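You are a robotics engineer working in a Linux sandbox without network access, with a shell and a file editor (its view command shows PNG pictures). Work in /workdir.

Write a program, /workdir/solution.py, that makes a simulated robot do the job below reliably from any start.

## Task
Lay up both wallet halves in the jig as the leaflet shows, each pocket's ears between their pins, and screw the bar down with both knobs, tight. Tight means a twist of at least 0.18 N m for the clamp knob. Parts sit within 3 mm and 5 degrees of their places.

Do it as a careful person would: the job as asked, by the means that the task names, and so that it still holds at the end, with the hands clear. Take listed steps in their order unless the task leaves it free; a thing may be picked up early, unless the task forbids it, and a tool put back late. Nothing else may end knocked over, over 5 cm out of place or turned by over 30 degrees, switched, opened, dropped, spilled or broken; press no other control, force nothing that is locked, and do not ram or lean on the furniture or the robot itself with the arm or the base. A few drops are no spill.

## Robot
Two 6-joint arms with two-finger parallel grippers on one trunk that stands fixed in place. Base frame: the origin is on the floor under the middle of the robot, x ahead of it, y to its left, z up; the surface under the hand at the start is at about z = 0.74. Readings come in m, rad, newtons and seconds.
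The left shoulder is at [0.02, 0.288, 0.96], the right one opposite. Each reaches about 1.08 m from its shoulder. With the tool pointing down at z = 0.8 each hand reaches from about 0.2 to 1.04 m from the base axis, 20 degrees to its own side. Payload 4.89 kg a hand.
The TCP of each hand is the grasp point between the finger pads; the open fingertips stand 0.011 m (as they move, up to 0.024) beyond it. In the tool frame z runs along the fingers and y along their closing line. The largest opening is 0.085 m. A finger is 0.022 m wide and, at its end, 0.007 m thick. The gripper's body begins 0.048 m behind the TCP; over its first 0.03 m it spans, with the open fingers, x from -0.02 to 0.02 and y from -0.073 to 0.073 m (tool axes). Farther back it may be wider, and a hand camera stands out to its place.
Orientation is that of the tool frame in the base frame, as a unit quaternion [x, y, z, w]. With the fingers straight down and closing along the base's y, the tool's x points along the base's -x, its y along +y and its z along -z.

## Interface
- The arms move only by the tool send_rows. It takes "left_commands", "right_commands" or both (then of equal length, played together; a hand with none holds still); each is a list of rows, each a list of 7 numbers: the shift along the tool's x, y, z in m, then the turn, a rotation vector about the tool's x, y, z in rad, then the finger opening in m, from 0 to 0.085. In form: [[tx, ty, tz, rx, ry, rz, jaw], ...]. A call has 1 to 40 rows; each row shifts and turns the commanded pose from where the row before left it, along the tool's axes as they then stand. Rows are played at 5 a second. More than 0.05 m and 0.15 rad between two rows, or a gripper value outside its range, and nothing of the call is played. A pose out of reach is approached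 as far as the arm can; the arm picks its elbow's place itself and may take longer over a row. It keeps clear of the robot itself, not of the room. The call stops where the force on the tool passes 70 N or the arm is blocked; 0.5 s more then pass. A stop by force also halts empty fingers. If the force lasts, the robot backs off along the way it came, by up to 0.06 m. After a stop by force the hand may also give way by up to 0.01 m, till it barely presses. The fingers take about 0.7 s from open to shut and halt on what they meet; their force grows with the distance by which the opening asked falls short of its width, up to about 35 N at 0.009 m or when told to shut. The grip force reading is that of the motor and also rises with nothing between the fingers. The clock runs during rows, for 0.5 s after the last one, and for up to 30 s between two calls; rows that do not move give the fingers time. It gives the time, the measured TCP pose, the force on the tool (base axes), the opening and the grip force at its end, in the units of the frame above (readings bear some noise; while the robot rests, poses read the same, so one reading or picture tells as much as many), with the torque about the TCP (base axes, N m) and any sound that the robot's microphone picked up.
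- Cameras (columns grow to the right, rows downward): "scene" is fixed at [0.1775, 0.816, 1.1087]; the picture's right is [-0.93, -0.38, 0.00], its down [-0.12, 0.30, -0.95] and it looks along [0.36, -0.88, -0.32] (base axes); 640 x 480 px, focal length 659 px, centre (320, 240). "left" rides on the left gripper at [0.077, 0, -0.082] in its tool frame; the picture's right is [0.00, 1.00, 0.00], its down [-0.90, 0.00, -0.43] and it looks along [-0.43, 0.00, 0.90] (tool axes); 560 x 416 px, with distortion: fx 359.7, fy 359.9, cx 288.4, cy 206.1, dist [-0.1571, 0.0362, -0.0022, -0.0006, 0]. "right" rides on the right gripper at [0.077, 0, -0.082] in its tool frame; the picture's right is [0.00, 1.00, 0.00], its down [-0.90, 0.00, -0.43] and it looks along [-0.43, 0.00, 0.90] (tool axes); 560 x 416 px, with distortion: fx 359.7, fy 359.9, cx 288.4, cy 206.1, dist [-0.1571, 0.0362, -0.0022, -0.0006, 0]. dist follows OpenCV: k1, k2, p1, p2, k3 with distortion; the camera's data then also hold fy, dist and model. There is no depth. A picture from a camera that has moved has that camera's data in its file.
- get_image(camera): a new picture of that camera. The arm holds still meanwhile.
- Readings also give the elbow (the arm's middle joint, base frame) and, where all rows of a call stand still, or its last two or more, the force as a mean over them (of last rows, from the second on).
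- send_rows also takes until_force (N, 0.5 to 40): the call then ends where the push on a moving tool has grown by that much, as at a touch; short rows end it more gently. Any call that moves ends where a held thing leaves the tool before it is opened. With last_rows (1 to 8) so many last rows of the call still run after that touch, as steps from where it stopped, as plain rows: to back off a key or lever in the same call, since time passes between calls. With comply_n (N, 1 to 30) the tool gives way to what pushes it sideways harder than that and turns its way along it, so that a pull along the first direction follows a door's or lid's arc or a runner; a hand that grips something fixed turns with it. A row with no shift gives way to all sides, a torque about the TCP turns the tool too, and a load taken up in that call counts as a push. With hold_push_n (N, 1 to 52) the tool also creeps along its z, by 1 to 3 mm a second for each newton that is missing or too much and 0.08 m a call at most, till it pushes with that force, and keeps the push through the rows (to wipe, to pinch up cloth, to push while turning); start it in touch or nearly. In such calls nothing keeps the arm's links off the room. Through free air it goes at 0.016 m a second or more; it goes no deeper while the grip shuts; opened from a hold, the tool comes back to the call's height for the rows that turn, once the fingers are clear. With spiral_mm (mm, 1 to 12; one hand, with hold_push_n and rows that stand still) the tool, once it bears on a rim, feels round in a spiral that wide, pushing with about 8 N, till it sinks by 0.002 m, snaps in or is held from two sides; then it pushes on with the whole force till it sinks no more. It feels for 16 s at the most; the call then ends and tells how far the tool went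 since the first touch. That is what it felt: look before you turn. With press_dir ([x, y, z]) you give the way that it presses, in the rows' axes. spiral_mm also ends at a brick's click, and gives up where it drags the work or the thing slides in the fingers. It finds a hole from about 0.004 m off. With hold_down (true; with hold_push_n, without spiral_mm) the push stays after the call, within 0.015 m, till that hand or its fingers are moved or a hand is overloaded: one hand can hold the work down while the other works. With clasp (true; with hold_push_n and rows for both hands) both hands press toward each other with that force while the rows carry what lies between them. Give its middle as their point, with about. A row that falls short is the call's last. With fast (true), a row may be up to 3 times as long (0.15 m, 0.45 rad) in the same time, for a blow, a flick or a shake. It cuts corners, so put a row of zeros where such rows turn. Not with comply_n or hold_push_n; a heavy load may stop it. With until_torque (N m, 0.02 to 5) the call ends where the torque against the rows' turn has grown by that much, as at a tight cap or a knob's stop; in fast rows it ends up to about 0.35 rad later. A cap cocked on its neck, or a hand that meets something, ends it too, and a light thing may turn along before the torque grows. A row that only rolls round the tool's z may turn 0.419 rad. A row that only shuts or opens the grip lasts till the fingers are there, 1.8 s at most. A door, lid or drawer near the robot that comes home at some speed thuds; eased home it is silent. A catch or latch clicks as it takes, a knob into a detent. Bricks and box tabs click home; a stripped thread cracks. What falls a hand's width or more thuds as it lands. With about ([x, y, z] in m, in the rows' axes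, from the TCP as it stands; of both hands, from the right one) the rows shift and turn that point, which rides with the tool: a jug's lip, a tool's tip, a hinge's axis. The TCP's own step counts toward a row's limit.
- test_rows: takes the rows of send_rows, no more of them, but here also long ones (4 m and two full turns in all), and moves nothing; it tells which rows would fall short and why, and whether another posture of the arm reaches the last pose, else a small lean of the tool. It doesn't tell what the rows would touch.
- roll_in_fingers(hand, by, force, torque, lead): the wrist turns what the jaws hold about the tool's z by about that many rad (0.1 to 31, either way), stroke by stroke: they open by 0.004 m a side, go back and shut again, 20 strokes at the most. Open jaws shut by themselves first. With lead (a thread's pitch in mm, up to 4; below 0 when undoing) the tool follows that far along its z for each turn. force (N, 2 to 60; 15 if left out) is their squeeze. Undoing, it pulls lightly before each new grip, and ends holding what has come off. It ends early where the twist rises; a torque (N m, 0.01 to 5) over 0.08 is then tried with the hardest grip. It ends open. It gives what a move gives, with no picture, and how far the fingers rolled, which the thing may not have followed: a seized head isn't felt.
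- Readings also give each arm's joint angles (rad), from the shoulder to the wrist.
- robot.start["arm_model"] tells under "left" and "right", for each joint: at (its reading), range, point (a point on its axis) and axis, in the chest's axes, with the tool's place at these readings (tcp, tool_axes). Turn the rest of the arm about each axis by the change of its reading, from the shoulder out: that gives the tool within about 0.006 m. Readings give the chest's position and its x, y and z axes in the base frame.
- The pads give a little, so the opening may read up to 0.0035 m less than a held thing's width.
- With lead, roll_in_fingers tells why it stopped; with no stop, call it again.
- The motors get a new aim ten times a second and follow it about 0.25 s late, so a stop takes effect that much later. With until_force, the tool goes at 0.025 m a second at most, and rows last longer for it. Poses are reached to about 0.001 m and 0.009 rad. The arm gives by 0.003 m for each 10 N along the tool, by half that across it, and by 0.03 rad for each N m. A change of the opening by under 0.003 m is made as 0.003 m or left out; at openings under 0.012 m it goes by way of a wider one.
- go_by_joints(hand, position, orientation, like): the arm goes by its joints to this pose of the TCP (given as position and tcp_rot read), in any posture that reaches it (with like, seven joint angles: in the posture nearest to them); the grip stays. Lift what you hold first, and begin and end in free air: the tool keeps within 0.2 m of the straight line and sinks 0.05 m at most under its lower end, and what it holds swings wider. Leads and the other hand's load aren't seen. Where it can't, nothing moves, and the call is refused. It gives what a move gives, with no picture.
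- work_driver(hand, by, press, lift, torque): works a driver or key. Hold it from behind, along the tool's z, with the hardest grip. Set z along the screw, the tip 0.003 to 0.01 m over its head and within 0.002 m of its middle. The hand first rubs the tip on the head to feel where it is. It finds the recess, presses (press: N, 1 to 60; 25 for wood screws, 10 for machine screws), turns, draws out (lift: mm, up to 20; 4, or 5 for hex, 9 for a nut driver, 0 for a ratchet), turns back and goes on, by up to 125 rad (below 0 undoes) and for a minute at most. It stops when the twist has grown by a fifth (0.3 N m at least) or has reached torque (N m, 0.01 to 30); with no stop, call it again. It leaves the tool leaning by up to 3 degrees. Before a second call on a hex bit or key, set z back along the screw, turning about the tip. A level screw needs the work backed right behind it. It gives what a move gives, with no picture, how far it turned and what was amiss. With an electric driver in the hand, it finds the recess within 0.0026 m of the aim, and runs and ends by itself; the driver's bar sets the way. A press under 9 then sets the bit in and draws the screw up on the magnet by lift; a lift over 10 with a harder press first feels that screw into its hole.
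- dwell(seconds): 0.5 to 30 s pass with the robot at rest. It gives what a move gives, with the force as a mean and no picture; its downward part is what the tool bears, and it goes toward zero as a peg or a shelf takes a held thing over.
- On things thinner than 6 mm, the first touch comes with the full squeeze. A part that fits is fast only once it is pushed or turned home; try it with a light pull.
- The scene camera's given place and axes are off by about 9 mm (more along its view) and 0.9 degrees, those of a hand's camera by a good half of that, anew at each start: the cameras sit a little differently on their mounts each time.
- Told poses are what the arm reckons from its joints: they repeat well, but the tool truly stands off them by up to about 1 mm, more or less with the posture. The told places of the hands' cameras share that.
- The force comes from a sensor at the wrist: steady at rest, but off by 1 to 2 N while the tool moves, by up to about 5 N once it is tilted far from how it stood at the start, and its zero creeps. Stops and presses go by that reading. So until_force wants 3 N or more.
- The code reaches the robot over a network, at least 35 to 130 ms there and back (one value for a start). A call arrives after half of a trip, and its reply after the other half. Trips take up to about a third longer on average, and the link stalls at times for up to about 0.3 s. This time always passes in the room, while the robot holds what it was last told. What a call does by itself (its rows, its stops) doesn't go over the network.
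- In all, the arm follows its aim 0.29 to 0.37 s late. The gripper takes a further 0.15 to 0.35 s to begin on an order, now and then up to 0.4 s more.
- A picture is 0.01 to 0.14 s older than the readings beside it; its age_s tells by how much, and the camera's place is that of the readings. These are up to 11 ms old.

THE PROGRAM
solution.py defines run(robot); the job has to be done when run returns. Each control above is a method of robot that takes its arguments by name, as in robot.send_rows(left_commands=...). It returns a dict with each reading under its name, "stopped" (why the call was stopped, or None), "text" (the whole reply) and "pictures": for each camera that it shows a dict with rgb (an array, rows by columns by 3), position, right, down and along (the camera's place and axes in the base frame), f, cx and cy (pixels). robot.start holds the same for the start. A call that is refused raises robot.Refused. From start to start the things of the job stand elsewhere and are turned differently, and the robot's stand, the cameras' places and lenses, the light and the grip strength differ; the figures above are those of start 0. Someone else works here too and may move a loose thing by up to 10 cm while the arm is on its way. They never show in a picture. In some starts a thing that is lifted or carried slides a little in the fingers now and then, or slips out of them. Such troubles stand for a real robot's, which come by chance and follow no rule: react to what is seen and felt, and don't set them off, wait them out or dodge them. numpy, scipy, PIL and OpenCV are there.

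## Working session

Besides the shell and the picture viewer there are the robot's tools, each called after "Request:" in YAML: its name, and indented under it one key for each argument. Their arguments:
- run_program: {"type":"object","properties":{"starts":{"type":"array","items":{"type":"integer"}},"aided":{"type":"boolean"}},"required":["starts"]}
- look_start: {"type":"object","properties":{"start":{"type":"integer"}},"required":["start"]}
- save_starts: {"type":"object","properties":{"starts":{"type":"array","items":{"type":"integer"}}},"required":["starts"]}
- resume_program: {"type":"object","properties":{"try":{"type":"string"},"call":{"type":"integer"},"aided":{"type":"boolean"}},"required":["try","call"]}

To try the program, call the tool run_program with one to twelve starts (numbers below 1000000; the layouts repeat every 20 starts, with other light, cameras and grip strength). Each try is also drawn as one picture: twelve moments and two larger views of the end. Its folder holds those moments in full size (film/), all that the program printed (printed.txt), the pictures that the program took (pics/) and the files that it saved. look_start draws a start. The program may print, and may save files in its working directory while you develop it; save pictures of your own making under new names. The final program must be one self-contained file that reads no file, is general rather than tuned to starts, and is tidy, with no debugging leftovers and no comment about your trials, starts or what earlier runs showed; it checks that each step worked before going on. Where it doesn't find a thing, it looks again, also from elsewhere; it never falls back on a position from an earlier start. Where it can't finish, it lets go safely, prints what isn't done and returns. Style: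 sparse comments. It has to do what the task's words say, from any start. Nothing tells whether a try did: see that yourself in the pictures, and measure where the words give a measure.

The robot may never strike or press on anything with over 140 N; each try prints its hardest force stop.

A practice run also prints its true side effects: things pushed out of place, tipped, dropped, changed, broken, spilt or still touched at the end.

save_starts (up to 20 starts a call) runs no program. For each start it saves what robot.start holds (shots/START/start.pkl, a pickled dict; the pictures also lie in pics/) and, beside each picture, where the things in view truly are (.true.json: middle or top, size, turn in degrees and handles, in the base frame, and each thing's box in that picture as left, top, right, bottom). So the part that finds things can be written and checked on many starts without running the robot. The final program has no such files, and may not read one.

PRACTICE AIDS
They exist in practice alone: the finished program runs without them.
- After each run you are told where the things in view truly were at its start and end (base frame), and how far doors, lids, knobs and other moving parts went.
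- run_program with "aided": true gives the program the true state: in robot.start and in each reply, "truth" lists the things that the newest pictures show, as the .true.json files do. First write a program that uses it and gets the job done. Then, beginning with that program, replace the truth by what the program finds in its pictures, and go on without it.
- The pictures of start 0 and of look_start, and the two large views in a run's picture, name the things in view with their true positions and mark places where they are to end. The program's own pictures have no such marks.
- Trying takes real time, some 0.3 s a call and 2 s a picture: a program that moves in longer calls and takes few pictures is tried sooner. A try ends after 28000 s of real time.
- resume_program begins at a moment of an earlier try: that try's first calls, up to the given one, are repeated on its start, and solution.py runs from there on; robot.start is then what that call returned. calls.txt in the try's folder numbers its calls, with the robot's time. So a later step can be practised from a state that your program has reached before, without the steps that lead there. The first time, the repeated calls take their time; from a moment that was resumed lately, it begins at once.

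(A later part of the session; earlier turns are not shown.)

Request:
run_program:
  starts: [49,51,54,57]
  aided: true

```text
start 49: the program ran to its end; ended at 1003 s after 351 calls; force stops 0; side effects: none; picture: runs/023_start49/film.png
truly, at the start (base frame, m): wallet jig middle [0.556, -0.114, 0.77], turned 6.0 degrees; black lining middle [0.579, 0.342, 0.759], turned -93.0 degrees; tan skived pocket middle [0.439, 0.248, 0.759], turned -93.0 degrees; natural skived pocket middle [0.433, 0.146, 0.759], turned -93.0 degrees; tan skived pocket middle [0.445, 0.35, 0.759], turned -93.0 degrees; red tooled pocket middle [0.553, 0.241, 0.759], turned -93.0 degrees; black lining middle [0.554, -0.509, 0.759], turned -93.0 degrees; tan skived pocket middle [0.421, -0.501, 0.759], turned -93.0 degrees; natural skived pocket middle [0.433, -0.297, 0.759], turned -93.0 degrees; tan skived pocket middle [0.427, -0.399, 0.759], turned -93.0 degrees; red tooled pocket middle [0.54, -0.406, 0.759], turned -93.0 degrees; clamp bar middle [0.666, -0.413, 0.757], turned -93.0 degrees; clamp knob middle [0.547, 0.139, 0.757], turned -93.0 degrees; clamp knob middle [0.552, -0.289, 0.757], turned -27.0 degrees; parts board middle [0.528, -0.405, 0.749], turned -93.0 degrees; parts board middle [0.541, 0.242, 0.749], turned -93.0 degrees
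truly, at the end (base frame, m): wallet jig middle [0.556, -0.114, 0.77], turned 6.0 degrees; black lining middle [0.5, -0.118, 0.768], turned 6.0 degrees; tan skived pocket middle [0.5, -0.109, 0.769], turned 7.0 degrees; natural skived pocket middle [0.502, -0.123, 0.771], turned 7.0 degrees; tan skived pocket middle [0.503, -0.137, 0.773], turned 7.0 degrees; red tooled pocket middle [0.504, -0.147, 0.774], turned 6.0 degrees; black lining middle [0.612, -0.106, 0.768], turned 6.0 degrees; tan skived pocket middle [0.61, -0.097, 0.769], turned 6.0 degrees; natural skived pocket middle [0.612, -0.111, 0.771], turned 6.0 degrees; tan skived pocket middle [0.614, -0.124, 0.773], turned 6.0 degrees; red tooled pocket middle [0.614, -0.135, 0.774], turned 6.0 degrees; clamp bar middle [0.558, -0.136, 0.783], turned -174.0 degrees; clamp knob middle [0.449, -0.148, 0.799], turned -25.0 degrees; clamp knob middle [0.668, -0.124, 0.799], turned 21.0 degrees; parts board middle [0.529, -0.405, 0.749], turned -93.0 degrees; parts board middle [0.541, 0.242, 0.749], turned -93.0 degrees

start 51: the program ran to its end; ended at 1160 s after 416 calls; force stops 0; side effects: none; picture: runs/023_start51/film.png
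truly, at the start (base frame, m): wallet jig middle [0.725, 0.02, 0.77], turned -90.0 degrees; black lining middle [0.73, 0.419, 0.759], turned -90.0 degrees; tan skived pocket middle [0.596, 0.317, 0.759], turned -90.0 degrees; natural skived pocket middle [0.596, 0.215, 0.759], turned -90.0 degrees; tan skived pocket middle [0.596, 0.419, 0.759], turned -90.0 degrees; red tooled pocket middle [0.71, 0.317, 0.759], turned -90.0 degrees; black lining middle [0.7, -0.404, 0.759], turned -92.0 degrees; tan skived pocket middle [0.566, -0.399, 0.759], turned -92.0 degrees; natural skived pocket middle [0.574, -0.195, 0.759], turned -92.0 degrees; tan skived pocket middle [0.57, -0.297, 0.759], turned -92.0 degrees; red tooled pocket middle [0.684, -0.301, 0.759], turned -92.0 degrees; clamp bar middle [0.81, -0.306, 0.757], turned -92.0 degrees; clamp knob middle [0.71, 0.215, 0.757], turned -90.0 degrees; clamp knob middle [0.688, -0.2, 0.757], turned -92.0 degrees; parts board middle [0.672, -0.301, 0.749], turned -92.0 degrees; parts board middle [0.698, 0.317, 0.749], turned -90.0 degrees
truly, at the end (base frame, m): wallet jig middle [0.724, 0.02, 0.77], turned -90.0 degrees; black lining middle [0.726, 0.076, 0.768], turned -90.0 degrees; tan skived pocket middle [0.707, 0.076, 0.773], turned -90.0 degrees; natural skived pocket middle [0.721, 0.075, 0.771], turned -90.0 degrees; tan skived pocket middle [0.735, 0.076, 0.769], turned -90.0 degrees; red tooled pocket middle [0.697, 0.075, 0.774], turned -90.0 degrees; black lining middle [0.726, -0.036, 0.768], turned -90.0 degrees; tan skived pocket middle [0.706, -0.037, 0.773], turned -90.0 degrees; natural skived pocket middle [0.72, -0.037, 0.771], turned -90.0 degrees; tan skived pocket middle [0.734, -0.037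, 0.769], turned -90.0 degrees; red tooled pocket middle [0.696, -0.037, 0.774], turned -90.0 degrees; clamp bar middle [0.702, 0.019, 0.783], turned -90.0 degrees; clamp knob middle [0.702, 0.13, 0.799], turned -122.0 degrees; clamp knob middle [0.702, -0.09, 0.799], turned -75.0 degrees; parts board middle [0.672, -0.301, 0.749], turned -92.0 degrees; parts board middle [0.698, 0.317, 0.749], turned -90.0 degrees
260 the clamp bar has moved
270 the clamp bar has moved
305 the knob has moved
315 the knob has moved
325 the knob has moved
335 the knob has moved
379 the knob has moved

start 54: the program ran to its end; ended at 974 s after 346 calls; force stops 0; side effects: none; picture: runs/023_start54/film.png
truly, at the start (base frame, m): wallet jig middle [0.525, 0.02, 0.77], turned -90.0 degrees; black lining middle [0.52, 0.423, 0.759], turned -90.0 degrees; tan skived pocket middle [0.386, 0.321, 0.759], turned -90.0 degrees; natural skived pocket middle [0.386, 0.219, 0.759], turned -90.0 degrees; tan skived pocket middle [0.386, 0.423, 0.759], turned -90.0 degrees; red tooled pocket middle [0.5, 0.321, 0.759], turned -90.0 degrees; black lining middle [0.532, -0.387, 0.759], turned -90.0 degrees; tan skived pocket middle [0.398, -0.387, 0.759], turned -90.0 degrees; natural skived pocket middle [0.398, -0.183, 0.759], turned -90.0 degrees; tan skived pocket middle [0.398, -0.285, 0.759], turned -90.0 degrees; red tooled pocket middle [0.512, -0.285, 0.759], turned -90.0 degrees; clamp bar middle [0.638, -0.285, 0.757], turned -90.0 degrees; clamp knob middle [0.5, 0.219, 0.757], turned -90.0 degrees; clamp knob middle [0.512, -0.183, 0.757], turned -90.0 degrees; parts board middle [0.488, 0.321, 0.749], turned -90.0 degrees; wallet leaflet middle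 [0.781, -0.026, 0.873], turned -92.0 degrees
truly, at the end (base frame, m): wallet jig middle [0.524, 0.02, 0.77], turned -90.0 degrees; black lining middle [0.526, 0.076, 0.768], turned -90.0 degrees; tan skived pocket middle [0.507, 0.077, 0.773], turned -90.0 degrees; natural skived pocket middle [0.521, 0.077, 0.771], turned -90.0 degrees; tan skived pocket middle [0.535, 0.076, 0.769], turned -90.0 degrees; red tooled pocket middle [0.497, 0.076, 0.774], turned -90.0 degrees; black lining middle [0.526, -0.036, 0.768], turned -90.0 degrees; tan skived pocket middle [0.534, -0.037, 0.769], turned -89.0 degrees; natural skived pocket middle [0.52, -0.037, 0.771], turned -90.0 degrees; tan skived pocket middle [0.506, -0.037, 0.773], turned -90.0 degrees; red tooled pocket middle [0.496, -0.036, 0.774], turned -90.0 degrees; clamp bar middle [0.502, 0.02, 0.783], turned -90.0 degrees; clamp knob middle [0.502, 0.13, 0.799], turned -121.0 degrees; clamp knob middle [0.501, -0.09, 0.799], turned -134.0 degrees; parts board middle [0.488, 0.321, 0.749], turned -90.0 degrees; parts board middle [0.5, -0.285, 0.749], turned -90.0 degrees

start 57: the program ran to its end; ended at 961 s after 342 calls; force stops 0; side effects: none; picture: runs/023_start57/film.png
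truly, at the start (base frame, m): wallet jig middle [0.575, -0.03, 0.77], turned -90.0 degrees; black lining middle [0.563, 0.394, 0.759], turned -92.0 degrees; tan skived pocket middle [0.426, 0.295, 0.759], turned -92.0 degrees; natural skived pocket middle [0.424, 0.193, 0.759], turned -92.0 degrees; tan skived pocket middle [0.429, 0.397, 0.759], turned -92.0 degrees; red tooled pocket middle [0.54, 0.292, 0.759], turned -92.0 degrees; black lining middle [0.558, -0.454, 0.759], turned -93.0 degrees; tan skived pocket middle [0.425, -0.446, 0.759], turned -93.0 degrees; natural skived pocket middle [0.437, -0.242, 0.759], turned -93.0 degrees; tan skived pocket middle [0.431, -0.344, 0.759], turned -93.0 degrees; red tooled pocket middle [0.545, -0.351, 0.759], turned -93.0 degrees; clamp bar middle [0.67, -0.358, 0.757], turned -93.0 degrees; clamp knob middle [0.538, 0.19, 0.757], turned -92.0 degrees; clamp knob middle [0.538, -0.241, 0.757], turned -63.0 degrees; parts board middle [0.533, -0.35, 0.749], turned -93.0 degrees; parts board middle [0.528, 0.293, 0.749], turned -92.0 degrees
truly, at the end (base frame, m): wallet jig middle [0.574, -0.03, 0.77], turned -90.0 degrees; black lining middle [0.576, 0.026, 0.768], turned -90.0 degrees; tan skived pocket middle [0.585, 0.025, 0.769], turned -89.0 degrees; natural skived pocket middle [0.571, 0.025, 0.771], turned -89.0 degrees; tan skived pocket middle [0.557, 0.025, 0.773], turned -89.0 degrees; red tooled pocket middle [0.547, 0.026, 0.774], turned -90.0 degrees; black lining middle [0.576, -0.085, 0.768], turned -90.0 degrees; tan skived pocket middle [0.584, -0.087, 0.769], turned -90.0 degrees; natural skived pocket middle [0.571, -0.087, 0.771], turned -90.0 degrees; tan skived pocket middle [0.556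, -0.087, 0.773], turned -90.0 degrees; red tooled pocket middle [0.547, -0.086, 0.774], turned -90.0 degrees; clamp bar middle [0.553, -0.03, 0.783], turned -90.0 degrees; clamp knob middle [0.552, 0.08, 0.799], turned -126.0 degrees; clamp knob middle [0.552, -0.14, 0.799], turned -77.0 degrees; parts board middle [0.528, 0.293, 0.749], turned -92.0 degrees; parts board middle [0.533, -0.35, 0.749], turned -93.0 degrees
```

```bash
cd /workdir; cat dev/src/1_core.py dev/src/2_models.py
```

```text
"""Lay up both wallet halves in the jig and screw the clamp bar down.

Things are described by their edges, in millimetres: x runs toward the ears,
y to the left, z up from the underside. Poses are 4 x 4 matrices in metres.
"""
from collections import namedtuple
from dataclasses import dataclass, replace

import cv2
import numpy as np
from numpy.linalg import inv, norm
from scipy.ndimage import gaussian_filter1d
from scipy.spatial.transform import Rotation

MM = 0.001
TABLE = 0.74
BOARD = TABLE + 9 * MM
RISER = TABLE + 18 * MM


class Trouble(Exception):
    """A step went wrong."""


# Poses

def frame(x=0.0, y=0.0, z=0.0, yaw=0.0, pitch=0.0):
    pose = np.eye(4)
    pose[:3, :3] = Rotation.from_euler('ZY', [yaw, pitch]).as_matrix()
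    pose[:3, 3] = x, y, z
    return pose


def twist(vector):
    pose = np.eye(4)
    pose[:3, :3] = Rotation.from_rotvec(vector[3:]).as_matrix()
    pose[:3, 3] = vector[:3]
    return pose


def difference(a, b):
    """Shift and turn from pose a to pose b, in a's axes."""
    step = inv(a) @ b
    return np.r_[step[:3, 3], Rotation.from_matrix(step[:3, :3]).as_rotvec()]


def placed(pose, points):
    return points @ pose[:3, :3].T + pose[:3, 3]


def raised(pose, height):
    return frame(z=height) @ pose


def heading(pose):
    return np.arctan2(pose[1, 0], pose[0, 0])


def lean(pose):
    return np.arccos(min(1.0, abs(pose[2, 2])))


def wrap(angle, period=2 * np.pi):
    return (angle + period / 2) % period - period / 2


def unit(vectors):
    return vectors / (norm(vectors, axis=-1, keepdims=True) + 1e-12)


# A hand's pose is that of its TCP, with z up the fingers and x away from the camera.
TOOL = frame(pitch=np.pi)
MOUNT = TOOL @ frame(76.8 * MM, 0, -81.4 * MM, pitch=-np.radians(25.5)) @ frame(yaw=np.pi / 2)


# Shapes

def falling(profiles):
    """Drop per pixel along profiles that are sampled outward, every half pixel."""
    return -2 * gaussian_filter1d(profiles, 1.6, axis=1, order=1, mode='nearest')


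# A contrast rates each step of colour profiles as an edge; 1 is the faintest that counts.

def tint(red, green, blue, faintest):
    weights = unit(np.array([red, green, blue], float)) / faintest
    return lambda profiles: falling(profiles @ weights)


def any_colour(profiles):
    return norm(falling(profiles), axis=2) / 2.5


def black(profiles):
    """The background is brighter or, even in shadow, browner."""
    red, green, blue = profiles.transpose(2, 0, 1)
    return -falling(green + 200 * np.maximum(red - blue, 0) / (green + 10)) / 5


class Rim:
    """Silhouette of an upright prism with a counterclockwise outline; `near` includes the foot of its near side."""

    def __init__(self, outline, low, high, contrast, spacing=3.0, near=True, closed=True):
        corners = np.array([*outline, outline[0]] if closed else outline, float)
        points, tangents = [], []
        for a, b in zip(corners, corners[1:]):
            count = max(1, round(norm(b - a) / spacing))
            points += [a + (b - a) * (i + 0.5) / count for i in range(count)]
            tangents += [unit(b - a)] * count
        self.points = np.array(points) * MM
        self.tangents = np.c_[tangents, np.zeros(len(points))]
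        self.normals = np.cross(self.tangents, [0, 0, 1])
        self.sides = np.rint(np.arctan2(self.normals[:, 1], self.normals[:, 0]) * 2 / np.pi + 0.01) % 4
        if np.ptp(corners, axis=0).max() < 27:
            self.sides[:] = 0
        self.low, self.high, self.contrast, self.near = low * MM, high * MM, contrast, near

    def edges(self, eye):
        facing = ((eye[:2] - self.points) * self.normals[:, :2]).sum(1) > 0
        points = np.c_[self.points, np.where(facing, self.low, self.high)]
        return [column[~facing | self.near] for column in (points, self.tangents, self.normals, self.sides)]


class Posts:
    """Both flanks of upright round posts, at the given heights."""

    def __init__(self, places, radius, heights, contrast):
        self.axes = np.array([(*place, z) for place in places for z in heights]) * MM
        self.radius, self.contrast = radius * MM, contrast

    def edges(self, eye):
        flank = unit(np.cross(eye - self.axes, [0, 0, 1]))
        normals = np.r_[flank, -flank]
        points = np.r_[self.axes, self.axes] + normals * self.radius
        return [points, np.tile([0.0, 0.0, 1.0], (len(points), 1)), normals, np.zeros(len(points))]


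def oblong(x0, x1, y0, y1):
    return [(x0, y0), (x1, y0), (x1, y1), (x0, y1)]


def circle(x, y, radius, count=16):
    angles = np.arange(count) * 2 * np.pi / count
    return np.c_[x + radius * np.cos(angles), y + radius * np.sin(angles)]


def mirrored(half):
    """A closed outline from its right half, given from back to front."""
    return half + [(x, -y) for x, y in reversed(half) if y]


def box(x0, x1, y0, y1, z0, z1):
    return np.array([[x0, y0, z0], [x1, y1, z1]]) * MM


@dataclass(eq=False)
class Shape:
    name: str
    features: list
    solids: list        # boxes that hide what is behind the thing
    patches: list       # points on it, with limits for their brightness, redness and yellowness
    period: float = 2 * np.pi
    covers: tuple = ()  # blocks that ride on the thing and hide its own edges

    def edges(self, eye):
        """Points, tangents, outward normals and side numbers of the edges seen from `eye`."""
        rows = [feature.edges(eye) for feature in self.features]
        for i, row in enumerate(rows):
            row[3] = row[3] + 4 * i
        return [np.concatenate(column) for column in zip(*rows)]

    def blocks(self, pose):
        return [(pose, solid) for solid in self.solids]


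# Pictures

def fingertip(gap):
    """How far the fingertips stand beyond the TCP at this opening."""
    return np.sqrt(0.0575 ** 2 - (gap / 2 - 0.0057) ** 2) - 0.033


def gripper_blocks(hand, gap):
    y, z = gap / 2 / MM, -fingertip(gap) / MM
    solids = [box(-30, 30, -78, 78, 44, 70)]
    for sign in (1, -1):
        solids += [box(-12.5, 12.5, sign * (y - 1), sign * (y + 10), z - 1, z + 42),
                   box(-14, 14, sign * (y + 4), sign * (y + 20), z + 22, 50),
                   box(-20, 20, sign * (y + 4), sign * 76, z + 40, 50)]
    return [(hand, solid) for solid in solids]


Trace = namedtuple('Trace', 'points sides pixels across strength')


class View:
    """A hand camera's picture. `fix` leads from the camera's told pose to its true one."""

    def __init__(self, picture, fix, gap, balance=1.0):
        left, _, right = np.linalg.svd(np.array([picture[k] for k in ('right', 'down', 'along')]).T)
        self.told = frame(*picture['position'])
        self.told[:3, :3] = left @ right
        self.pose = self.told @ fix
        self.hand = self.told @ inv(MOUNT)
        self.blocks = gripper_blocks(self.hand, gap)
        self.image = np.float32(picture['rgb'] * balance)
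        self.focal = np.array([picture['f'], picture.get('fy', picture['f'])])
        self.centre = np.array([picture['cx'], picture['cy']])
        self.lens = picture.get('dist', np.zeros(5))

    def project(self, points, pose=None):
        q = placed(inv(self.pose if pose is None else pose), points)
        depth = np.maximum(q[..., 2], 1e-3)
        x, y = q[..., 0] / depth, q[..., 1] / depth
        k1, k2, p1, p2, k3 = self.lens
        r = x * x + y * y
        gain = 1 + r * (k1 + r * (k2 + r * k3))
        bent = np.stack([x * gain + 2 * p1 * x * y + p2 * (r + 2 * x * x),
                         y * gain + 2 * p2 * x * y + p1 * (r + 2 * y * y)], -1)
        return np.clip(bent * self.focal + self.centre, -1e4, 1e4)

    def sees(self, points, blocks=(), border=4):
        pixels = self.project(points)
        seen = ((pixels > border) & (pixels < np.array(self.image.shape[1::-1]) - 1 - border)).all(-1)
        for pose, solid in [*self.blocks, *blocks]:
            back = inv(pose)
            eye = placed(back, self.pose[:3, 3])
            shares = (solid - eye) / (placed(back, points) - eye + 1e-12)[..., None, :]
            enter, leave = shares.min(-2).max(-1), shares.max(-2).min(-1)
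            seen &= (enter > leave) | (enter > 1) | (leave < 0)
        return seen

    def sample(self, pixels):
        grid = pixels.reshape(len(pixels), -1, 2).astype(np.float32)
        colours = cv2.remap(self.image, grid, None, cv2.INTER_LINEAR, borderMode=cv2.BORDER_REPLICATE)
        return colours.reshape(*pixels.shape[:-1], 3)

    def trace(self, shape, pose, blocks, reach):
        """Look for each visible edge point of the shape within `reach` pixels of where it should be."""
        columns = shape.edges(placed(inv(pose), self.pose[:3, 3]))
        covers = [(pose @ place, solid) for place, solid in shape.covers]
        seen = self.sees(placed(pose, columns[0]), [*blocks, *covers])
        points, tangents, normals, sides = (column[seen] for column in columns)
        if not len(points):
            return Trace(points, sides, points[:, :2], points[:, :2], sides)
        pixels = self.project(placed(pose, points))
        along = unit(self.project(placed(pose, points + 0.1 * MM * tangents)) - pixels)
        across = along[:, ::-1] * [1, -1]
        outward = self.project(placed(pose, points + 0.1 * MM * normals)) - pixels
        across *= np.sign((outward * across).sum(1, keepdims=True))

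        steps = np.arange(-reach - 2, reach + 2.1, 0.5)
        line = pixels[:, None] + across[:, None] * steps[:, None]
        profile = sum(self.sample(line + along[:, None] * k) for k in (-1.5, 0, 1.5)) / 3
        response = np.concatenate([feature.contrast(profile[sides // 4 == i])
                                   for i, feature in enumerate(shape.features)])
        rows = np.arange(len(points))
        best = (response * np.exp(-0.7 * (steps / reach) ** 2) * (abs(steps) <= reach)).argmax(1)
        # The contrast picks the edge; the whole change of colour there gives its exact place.
        slope = falling(profile)
        change = (slope * unit(slope[rows, best])[:, None]).sum(2)
        peak = np.where(abs(np.arange(len(steps)) - best[:, None]) <= 2, change, -np.inf).argmax(1)
        before, at, after = (change[rows, peak + k] for k in (-1, 0, 1))
        offset = steps[peak] + 0.25 * (before - after) / np.minimum(before - 2 * at + after, -1e-6)
        strength = np.where((at >= before) & (at >= after), response[rows, best], 0)
        return Trace(points, sides, pixels + across * np.clip(offset, -20, 20)[:, None], across, strength)


# quality is the share of edge points found, averaged over the shape's sides.
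Fit = namedtuple('Fit', 'pose fix quality matched')

FLAT = np.array([30, 30, 0.02, 0.1, 0.1, 500]) * MM
NEARLY_FLAT = np.array([30, 30, 0.7, 3, 3, 500]) * MM
LOOSE = np.array([30, 30, 10, 100, 100, 500]) * MM
GRIPPED = np.array([10, 2, 10, 20, 300, 100]) * MM
MOUNTING = np.array([6, 6, 6, 12, 12, 12]) * MM
FIXED = np.full(6, 1e-6)


def fit(views, shape, guess, spread=FLAT, blocks=(), reaches=(9, 6, 4, 3, 3), fix_spread=FIXED):
    """Move the shape, and the camera's mount if free, until the edges lie on the pictures'."""
    prior = np.r_[spread, fix_spread] ** -2
    free = np.flatnonzero(prior < 1e11)
    cameras = [view.pose for view in views]
    state = np.zeros(12)

    def misses(state, traces):
        pose, fix = guess @ twist(state[:6]), twist(state[6:])
        return np.concatenate([((view.project(placed(pose, t.points), camera @ fix) - t.pixels) * t.across).sum(1)
                               for view, camera, t in zip(views, cameras, traces)])

    for reach in reaches:
        traces = [view.trace(shape, guess @ twist(state[:6]), blocks, reach) for view in views]
        strength = np.concatenate([trace.strength for trace in traces])
        trust = np.clip((strength - 1) / 2, 0, 1)
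        for _ in range(4):
            miss = misses(state, traces)
            slopes = np.array([misses(state + 1e-6 * np.eye(12)[i], traces) - miss for i in free]) / 1e-6
            weighted = slopes * trust / (1 + (miss / (0.33 * reach)) ** 2) ** 2
            state[free] -= np.linalg.solve(weighted @ slopes.T + np.diag(prior[free]),
                                           weighted @ miss + prior[free] * state[free])
        for view, camera in zip(views, cameras):
            view.pose = camera @ twist(state[6:])
    matched = (abs(misses(state, traces)) < 1.2) & (strength > 1)
    sides = np.concatenate([trace.sides for trace in traces])
    shares = [matched[sides == side].mean() for side in set(sides) if (sides == side).sum() >= 5]
    return Fit(guess @ twist(state[:6]), twist(state[6:]), np.mean(shares or [0]), matched.sum())


def has_colours(view, shape, pose):
    """Whether the shape's patches, as far as they show, have their brightness, redness and yellowness."""
    shown = 0
    for points, limits in shape.patches:
        points = placed(pose, np.array(points) * MM)
        points = points[view.sees(points)]
        if len(points):
            shown += 1
            red, green, blue = np.log(np.median(view.sample(view.project(points)), 0) + 8)
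            colour = np.exp((red + green + blue) / 3) - 8, red - green, green - blue
            if not all(low <= value <= high for value, (low, high) in zip(colour, limits)):
                return False
    return shown > 0


def edge_field(view, grid, height):
    """Edge directions, as doubled angles, in the picture laid flat on a level plane."""
    points = np.dstack([grid, np.full(grid.shape[:2], height)])
    flat = cv2.GaussianBlur(np.sqrt(view.sample(view.project(points))), (0, 0), 0.7)
    slope = np.gradient(flat, axis=0) + 1j * np.gradient(flat, axis=1)
    doubled = (slope ** 2).sum(2)
    doubled *= cv2.erode(view.sees(points).astype(np.uint8), np.ones((5, 5))) / (abs(doubled) + 0.15)
    return cv2.GaussianBlur(np.dstack([doubled.real, doubled.imag]).astype(np.float32), (0, 0), 0.8)


def candidates(view, shape, floor, count):
    """The poses on a level floor at which the shape's outline best meets the picture's edges."""
    rims = [feature for feature in shape.features if isinstance(feature, Rim)]
    radius = max(norm(rim.points, axis=1).max() for rim in rims)
    cell = np.clip(radius / 32, 1.3 * MM, 3 * MM)
    eye, along = view.pose[:3, 3], view.pose[:3, 2]
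    middle = eye + along * (floor - eye[2]) / along[2]
    axis = np.arange(-1, 1, cell / (eye[2] - floor)) * (eye[2] - floor)
    grid = np.stack(np.meshgrid(axis, axis, indexing='ij'), -1) + middle[:2]
    margin = int(radius / cell) + 2
    fields = {height: np.pad(edge_field(view, grid, floor + height), [(margin, margin)] * 2 + [(0, 0)])
              for height in {round(rim.high, 2): rim.high for rim in rims}.values()}

    yaws = np.linspace(0, shape.period, int(shape.period * radius / cell / 2) + 1, endpoint=False)
    scores = np.zeros((len(yaws), *grid.shape[:2]), np.float32)
    for score, yaw in zip(scores, yaws):
        turn = frame(yaw=yaw)[:2, :2]
        for height, edges in fields.items():
            template = np.zeros((2 * margin + 1, 2 * margin + 1, 2), np.float32)
            for rim in rims:
                if round(rim.high, 2) == round(height, 2):
                    cells = np.rint(rim.points @ turn.T / cell).astype(int) + margin
                    doubled = (rim.normals[:, :2] @ turn.T @ [1, 1j]) ** 2
                    template[cells[:, 0], cells[:, 1]] = np.c_[doubled.real, doubled.imag]
            score += cv2.matchTemplate(edges, template, cv2.TM_CCORR)

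    poses = []
    for _ in range(count):
        k, i, j = np.unravel_index(scores.argmax(), scores.shape)
        poses.append(frame(*grid[i, j], floor, yaws[k]))
        close = norm(grid - grid[i, j], axis=2) < 12 * MM
        scores[(abs(wrap(yaws - yaws[k], shape.period)) < 0.5)[:, None, None] & close] = -np.inf
    return poses


def search(view, shape, floor, least):
    """All sightings of the shape in the picture that reach this quality, the best first."""
    outline = shape.edges(np.array([0, 0, 1.0]))[0]
    sightings = []
    for pose in candidates(view, shape, floor, 10):
        flat = fit([view], shape, pose, FLAT)
        loose = fit([view], shape, flat.pose, LOOSE)
        found = loose if loose.quality > flat.quality + 0.05 else flat
        if (found.quality > least and view.sees(placed(found.pose, outline)).mean() > 0.6
                and has_colours(view, shape, found.pose)):
            sightings.append(found)
    return sorted(sightings, key=lambda found: -found.quality)


# The things

LEATHER = 1.6
BED_Y, BED_TOP = 56, 27
STUD_X, STUD_Y, STUD_TOP = -22, 110, 60
SPACER_TOP, BAR_TOP, THREAD_START = 35, 51, 57
STUDS = [(STUD_X, STUD_Y), (STUD_X, -STUD_Y)]
PINS = [(x, bed + y) for bed in (BED_Y, -BED_Y) for x in (-57.9, 0.5, 14.5, 28.5, 42.5, 56.5)
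        for y in (31.75, -31.75)]

JIG = Shape('jig', [
    *(Rim(oblong(-65.5, 69.5, y - 29.4, y + 29.4), 17, BED_TOP, tint(0, 0, 1, 3), 4) for y in (BED_Y, -BED_Y)),
    Rim(oblong(-89.85, 89.85, -134.7, 134.7), 0, 16.4, tint(1, -1, 0, 1), 4, near=False),
    Rim(oblong(-86, -75.6, -45.1, 45.1), 17, 17, tint(1, 1, 1, 6)),
    *(Rim(circle(x, y, 10.1, 24), 17, SPACER_TOP, tint(-1, 0, 2, 1.5), near=False) for x, y in STUDS),
    Posts(PINS, 1.25, (31, 34.5), tint(0, 1, -1, 1.5)),
], [box(-65, 69, y - 29, y + 29, 17, 26.5) for y in (BED_Y, -BED_Y)]
    + [box(x - 3, x + 3, y - 3, y + 3, 17, STUD_TOP) for x, y in STUDS],
    [([(x, 0, 17) for x in (-65, -45, 10, 30, 50, 70)], ((20, 125), (0.0, 0.4), (0.0, 0.4)))])

GREY = (-0.2, 0.26), (-0.2, 0.22)
ON_TOP = [(x, y, LEATHER) for x in (-24, 12, 22) for y in (-17, 17)]
BAND = [(-43, -20.5), (-29, -22.25), (-29, 22.25), (-43, 20.5)]
SKIVED = mirrored([(-29, -22.25), (33, -30), (33, -37.5), (43, -37.5), (43, -30), (41.7, -18), (41, 0)])
TOOLED = mirrored([(-39, -30), (29, -30), (29, -37.5), (39, -37.5), (39, -30), (38.3, -20), (36, -10), (32, 0)])
STAR = circle(0, 0, 1, 10) * np.tile([[13], [5.3]], (5, 1)) - [5, 0]
GEAR = [r * np.array([np.cos(a), np.sin(a)]) for notch in range(0, 360, 45)
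        for a, r in zip(np.radians([-13.5, -8, 0, 8, 13.5]) + np.radians(notch), (15, 13.45, 12.8, 13.45, 15))]

LINING = Shape('lining', [Rim(oblong(-68, 68, -30, 30), 0, LEATHER, black)],
               [box(-69, 69, -31, 31, 0, LEATHER)],
               [([(x, y, LEATHER) for y in (-20, -10, 0, 10, 20)], ((5, 70), *GREY)) for x in (-62, 0, 62)], np.pi)
TAN = Shape('tan pocket', [Rim(SKIVED, LEATHER, LEATHER, tint(1, -1.2, 0, 1), closed=False),
                           Rim(BAND, LEATHER, LEATHER, tint(1, 0.3, -1.3, 1))],
            [box(-44, 44, -31, 31, 0, LEATHER), box(32, 44, -38.5, 38.5, 0, LEATHER)],
            [(ON_TOP, ((20, 115), (0.39, 0.9), (0.15, 0.95)))])
NATURAL = Shape('natural pocket', [Rim(SKIVED, 0, LEATHER, tint(1, 0, 0, 2), closed=False), Rim(BAND, 0, LEATHER, tint(1, 1, 1, 2.5))],
                TAN.solids, [(ON_TOP, ((70, 230), (0.1, 0.39), (0.1, 0.5)))])
RED = Shape('red pocket', [Rim(TOOLED, 0, LEATHER, tint(1, -2, 0, 1.5)), Rim(STAR, LEATHER, LEATHER, tint(-1, 0, 0, 3), 4)],
            [box(-40, 40, -31, 31, 0, LEATHER), box(28, 40, -38.5, 38.5, 0, LEATHER)],
            [(ON_TOP, ((15, 125), (0.4, 1.6), (-0.2, 0.35)))])
BAR = Shape('clamp bar', [Rim(oblong(-123, 123, -12, 12), 0.4, 15.6, any_colour, 4),
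                          *(Rim(circle(x, 0, 3.5)[::-1], 16, 16, tint(1, 1, 1, 4)) for x in (STUD_Y, -STUD_Y))],
            [box(-124, 124, -13, 13, 0, 16)],
            [([(x, 0, 16) for x in range(-95, 96, 10)], ((55, 220), (0.1, 0.5), (0.1, 0.6)))], np.pi)
KNOB = Shape('knob', [Rim(GEAR, 4, 16, black), Rim(circle(0, 0, 3.2)[::-1], 16, 16, tint(0, 0, 1, 2))],
             [box(-16, 16, -16, 16, 0, 16)], [([(x, y, 16) for x, y in circle(0, 0, 8, 8)], ((5, 125), *GREY))],
             np.pi / 4)


@dataclass(eq=False)
class Part:
    """A shape with the way to handle it."""
    shape: Shape
    rest: float     # the height it lies on at first
    width: float    # between the fingers
    grip_x: float   # where the fingers take it
    tips: float     # height of the fingertips over its underside
    entry: float    # its underside clears the pins or studs at this height in the jig
    lowest: float   # the fingertips go no deeper into the jig than this
    slack: float    # no corner of it may end farther over or under its place

    @property
    def top(self):
        return self.shape.solids[0][1, 2]

    @property
    def opening(self):
        return self.width + 10 * MM

    @property
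    def grip(self):
        return frame(self.grip_x, 0, self.tips + fingertip(self.width))


def part_of(shape, rest, *millimetres):
    return Part(shape, rest, *np.array(millimetres) * MM)


LINING_PART = part_of(LINING, RISER, 60, -22, -4, 44, BED_TOP + 1, 3.5)
TAN_PART = part_of(TAN, RISER, 75, 34, -5, 44, 19, 3)
NATURAL_PART = part_of(NATURAL, RISER, 75, 34, -5, 44, 19, 3)
RED_PART = part_of(RED, RISER, 75, 30, -5, 44, 19, 3)
BAR_PART = part_of(BAR, BOARD, 24, -53, 3, 64, SPACER_TOP + 1, 6)
KNOB_PART = part_of(KNOB, BOARD, 28, 0, 3, 64, BAR_TOP + 1, 4)

# The leaflet's layers, bottom first, each with the x of its middle in the jig.
LAYERS = [(LINING_PART, 2), (TAN_PART, 11.5), (NATURAL_PART, -2.5), (TAN_PART, -16.5), (RED_PART, -26.5)]
```

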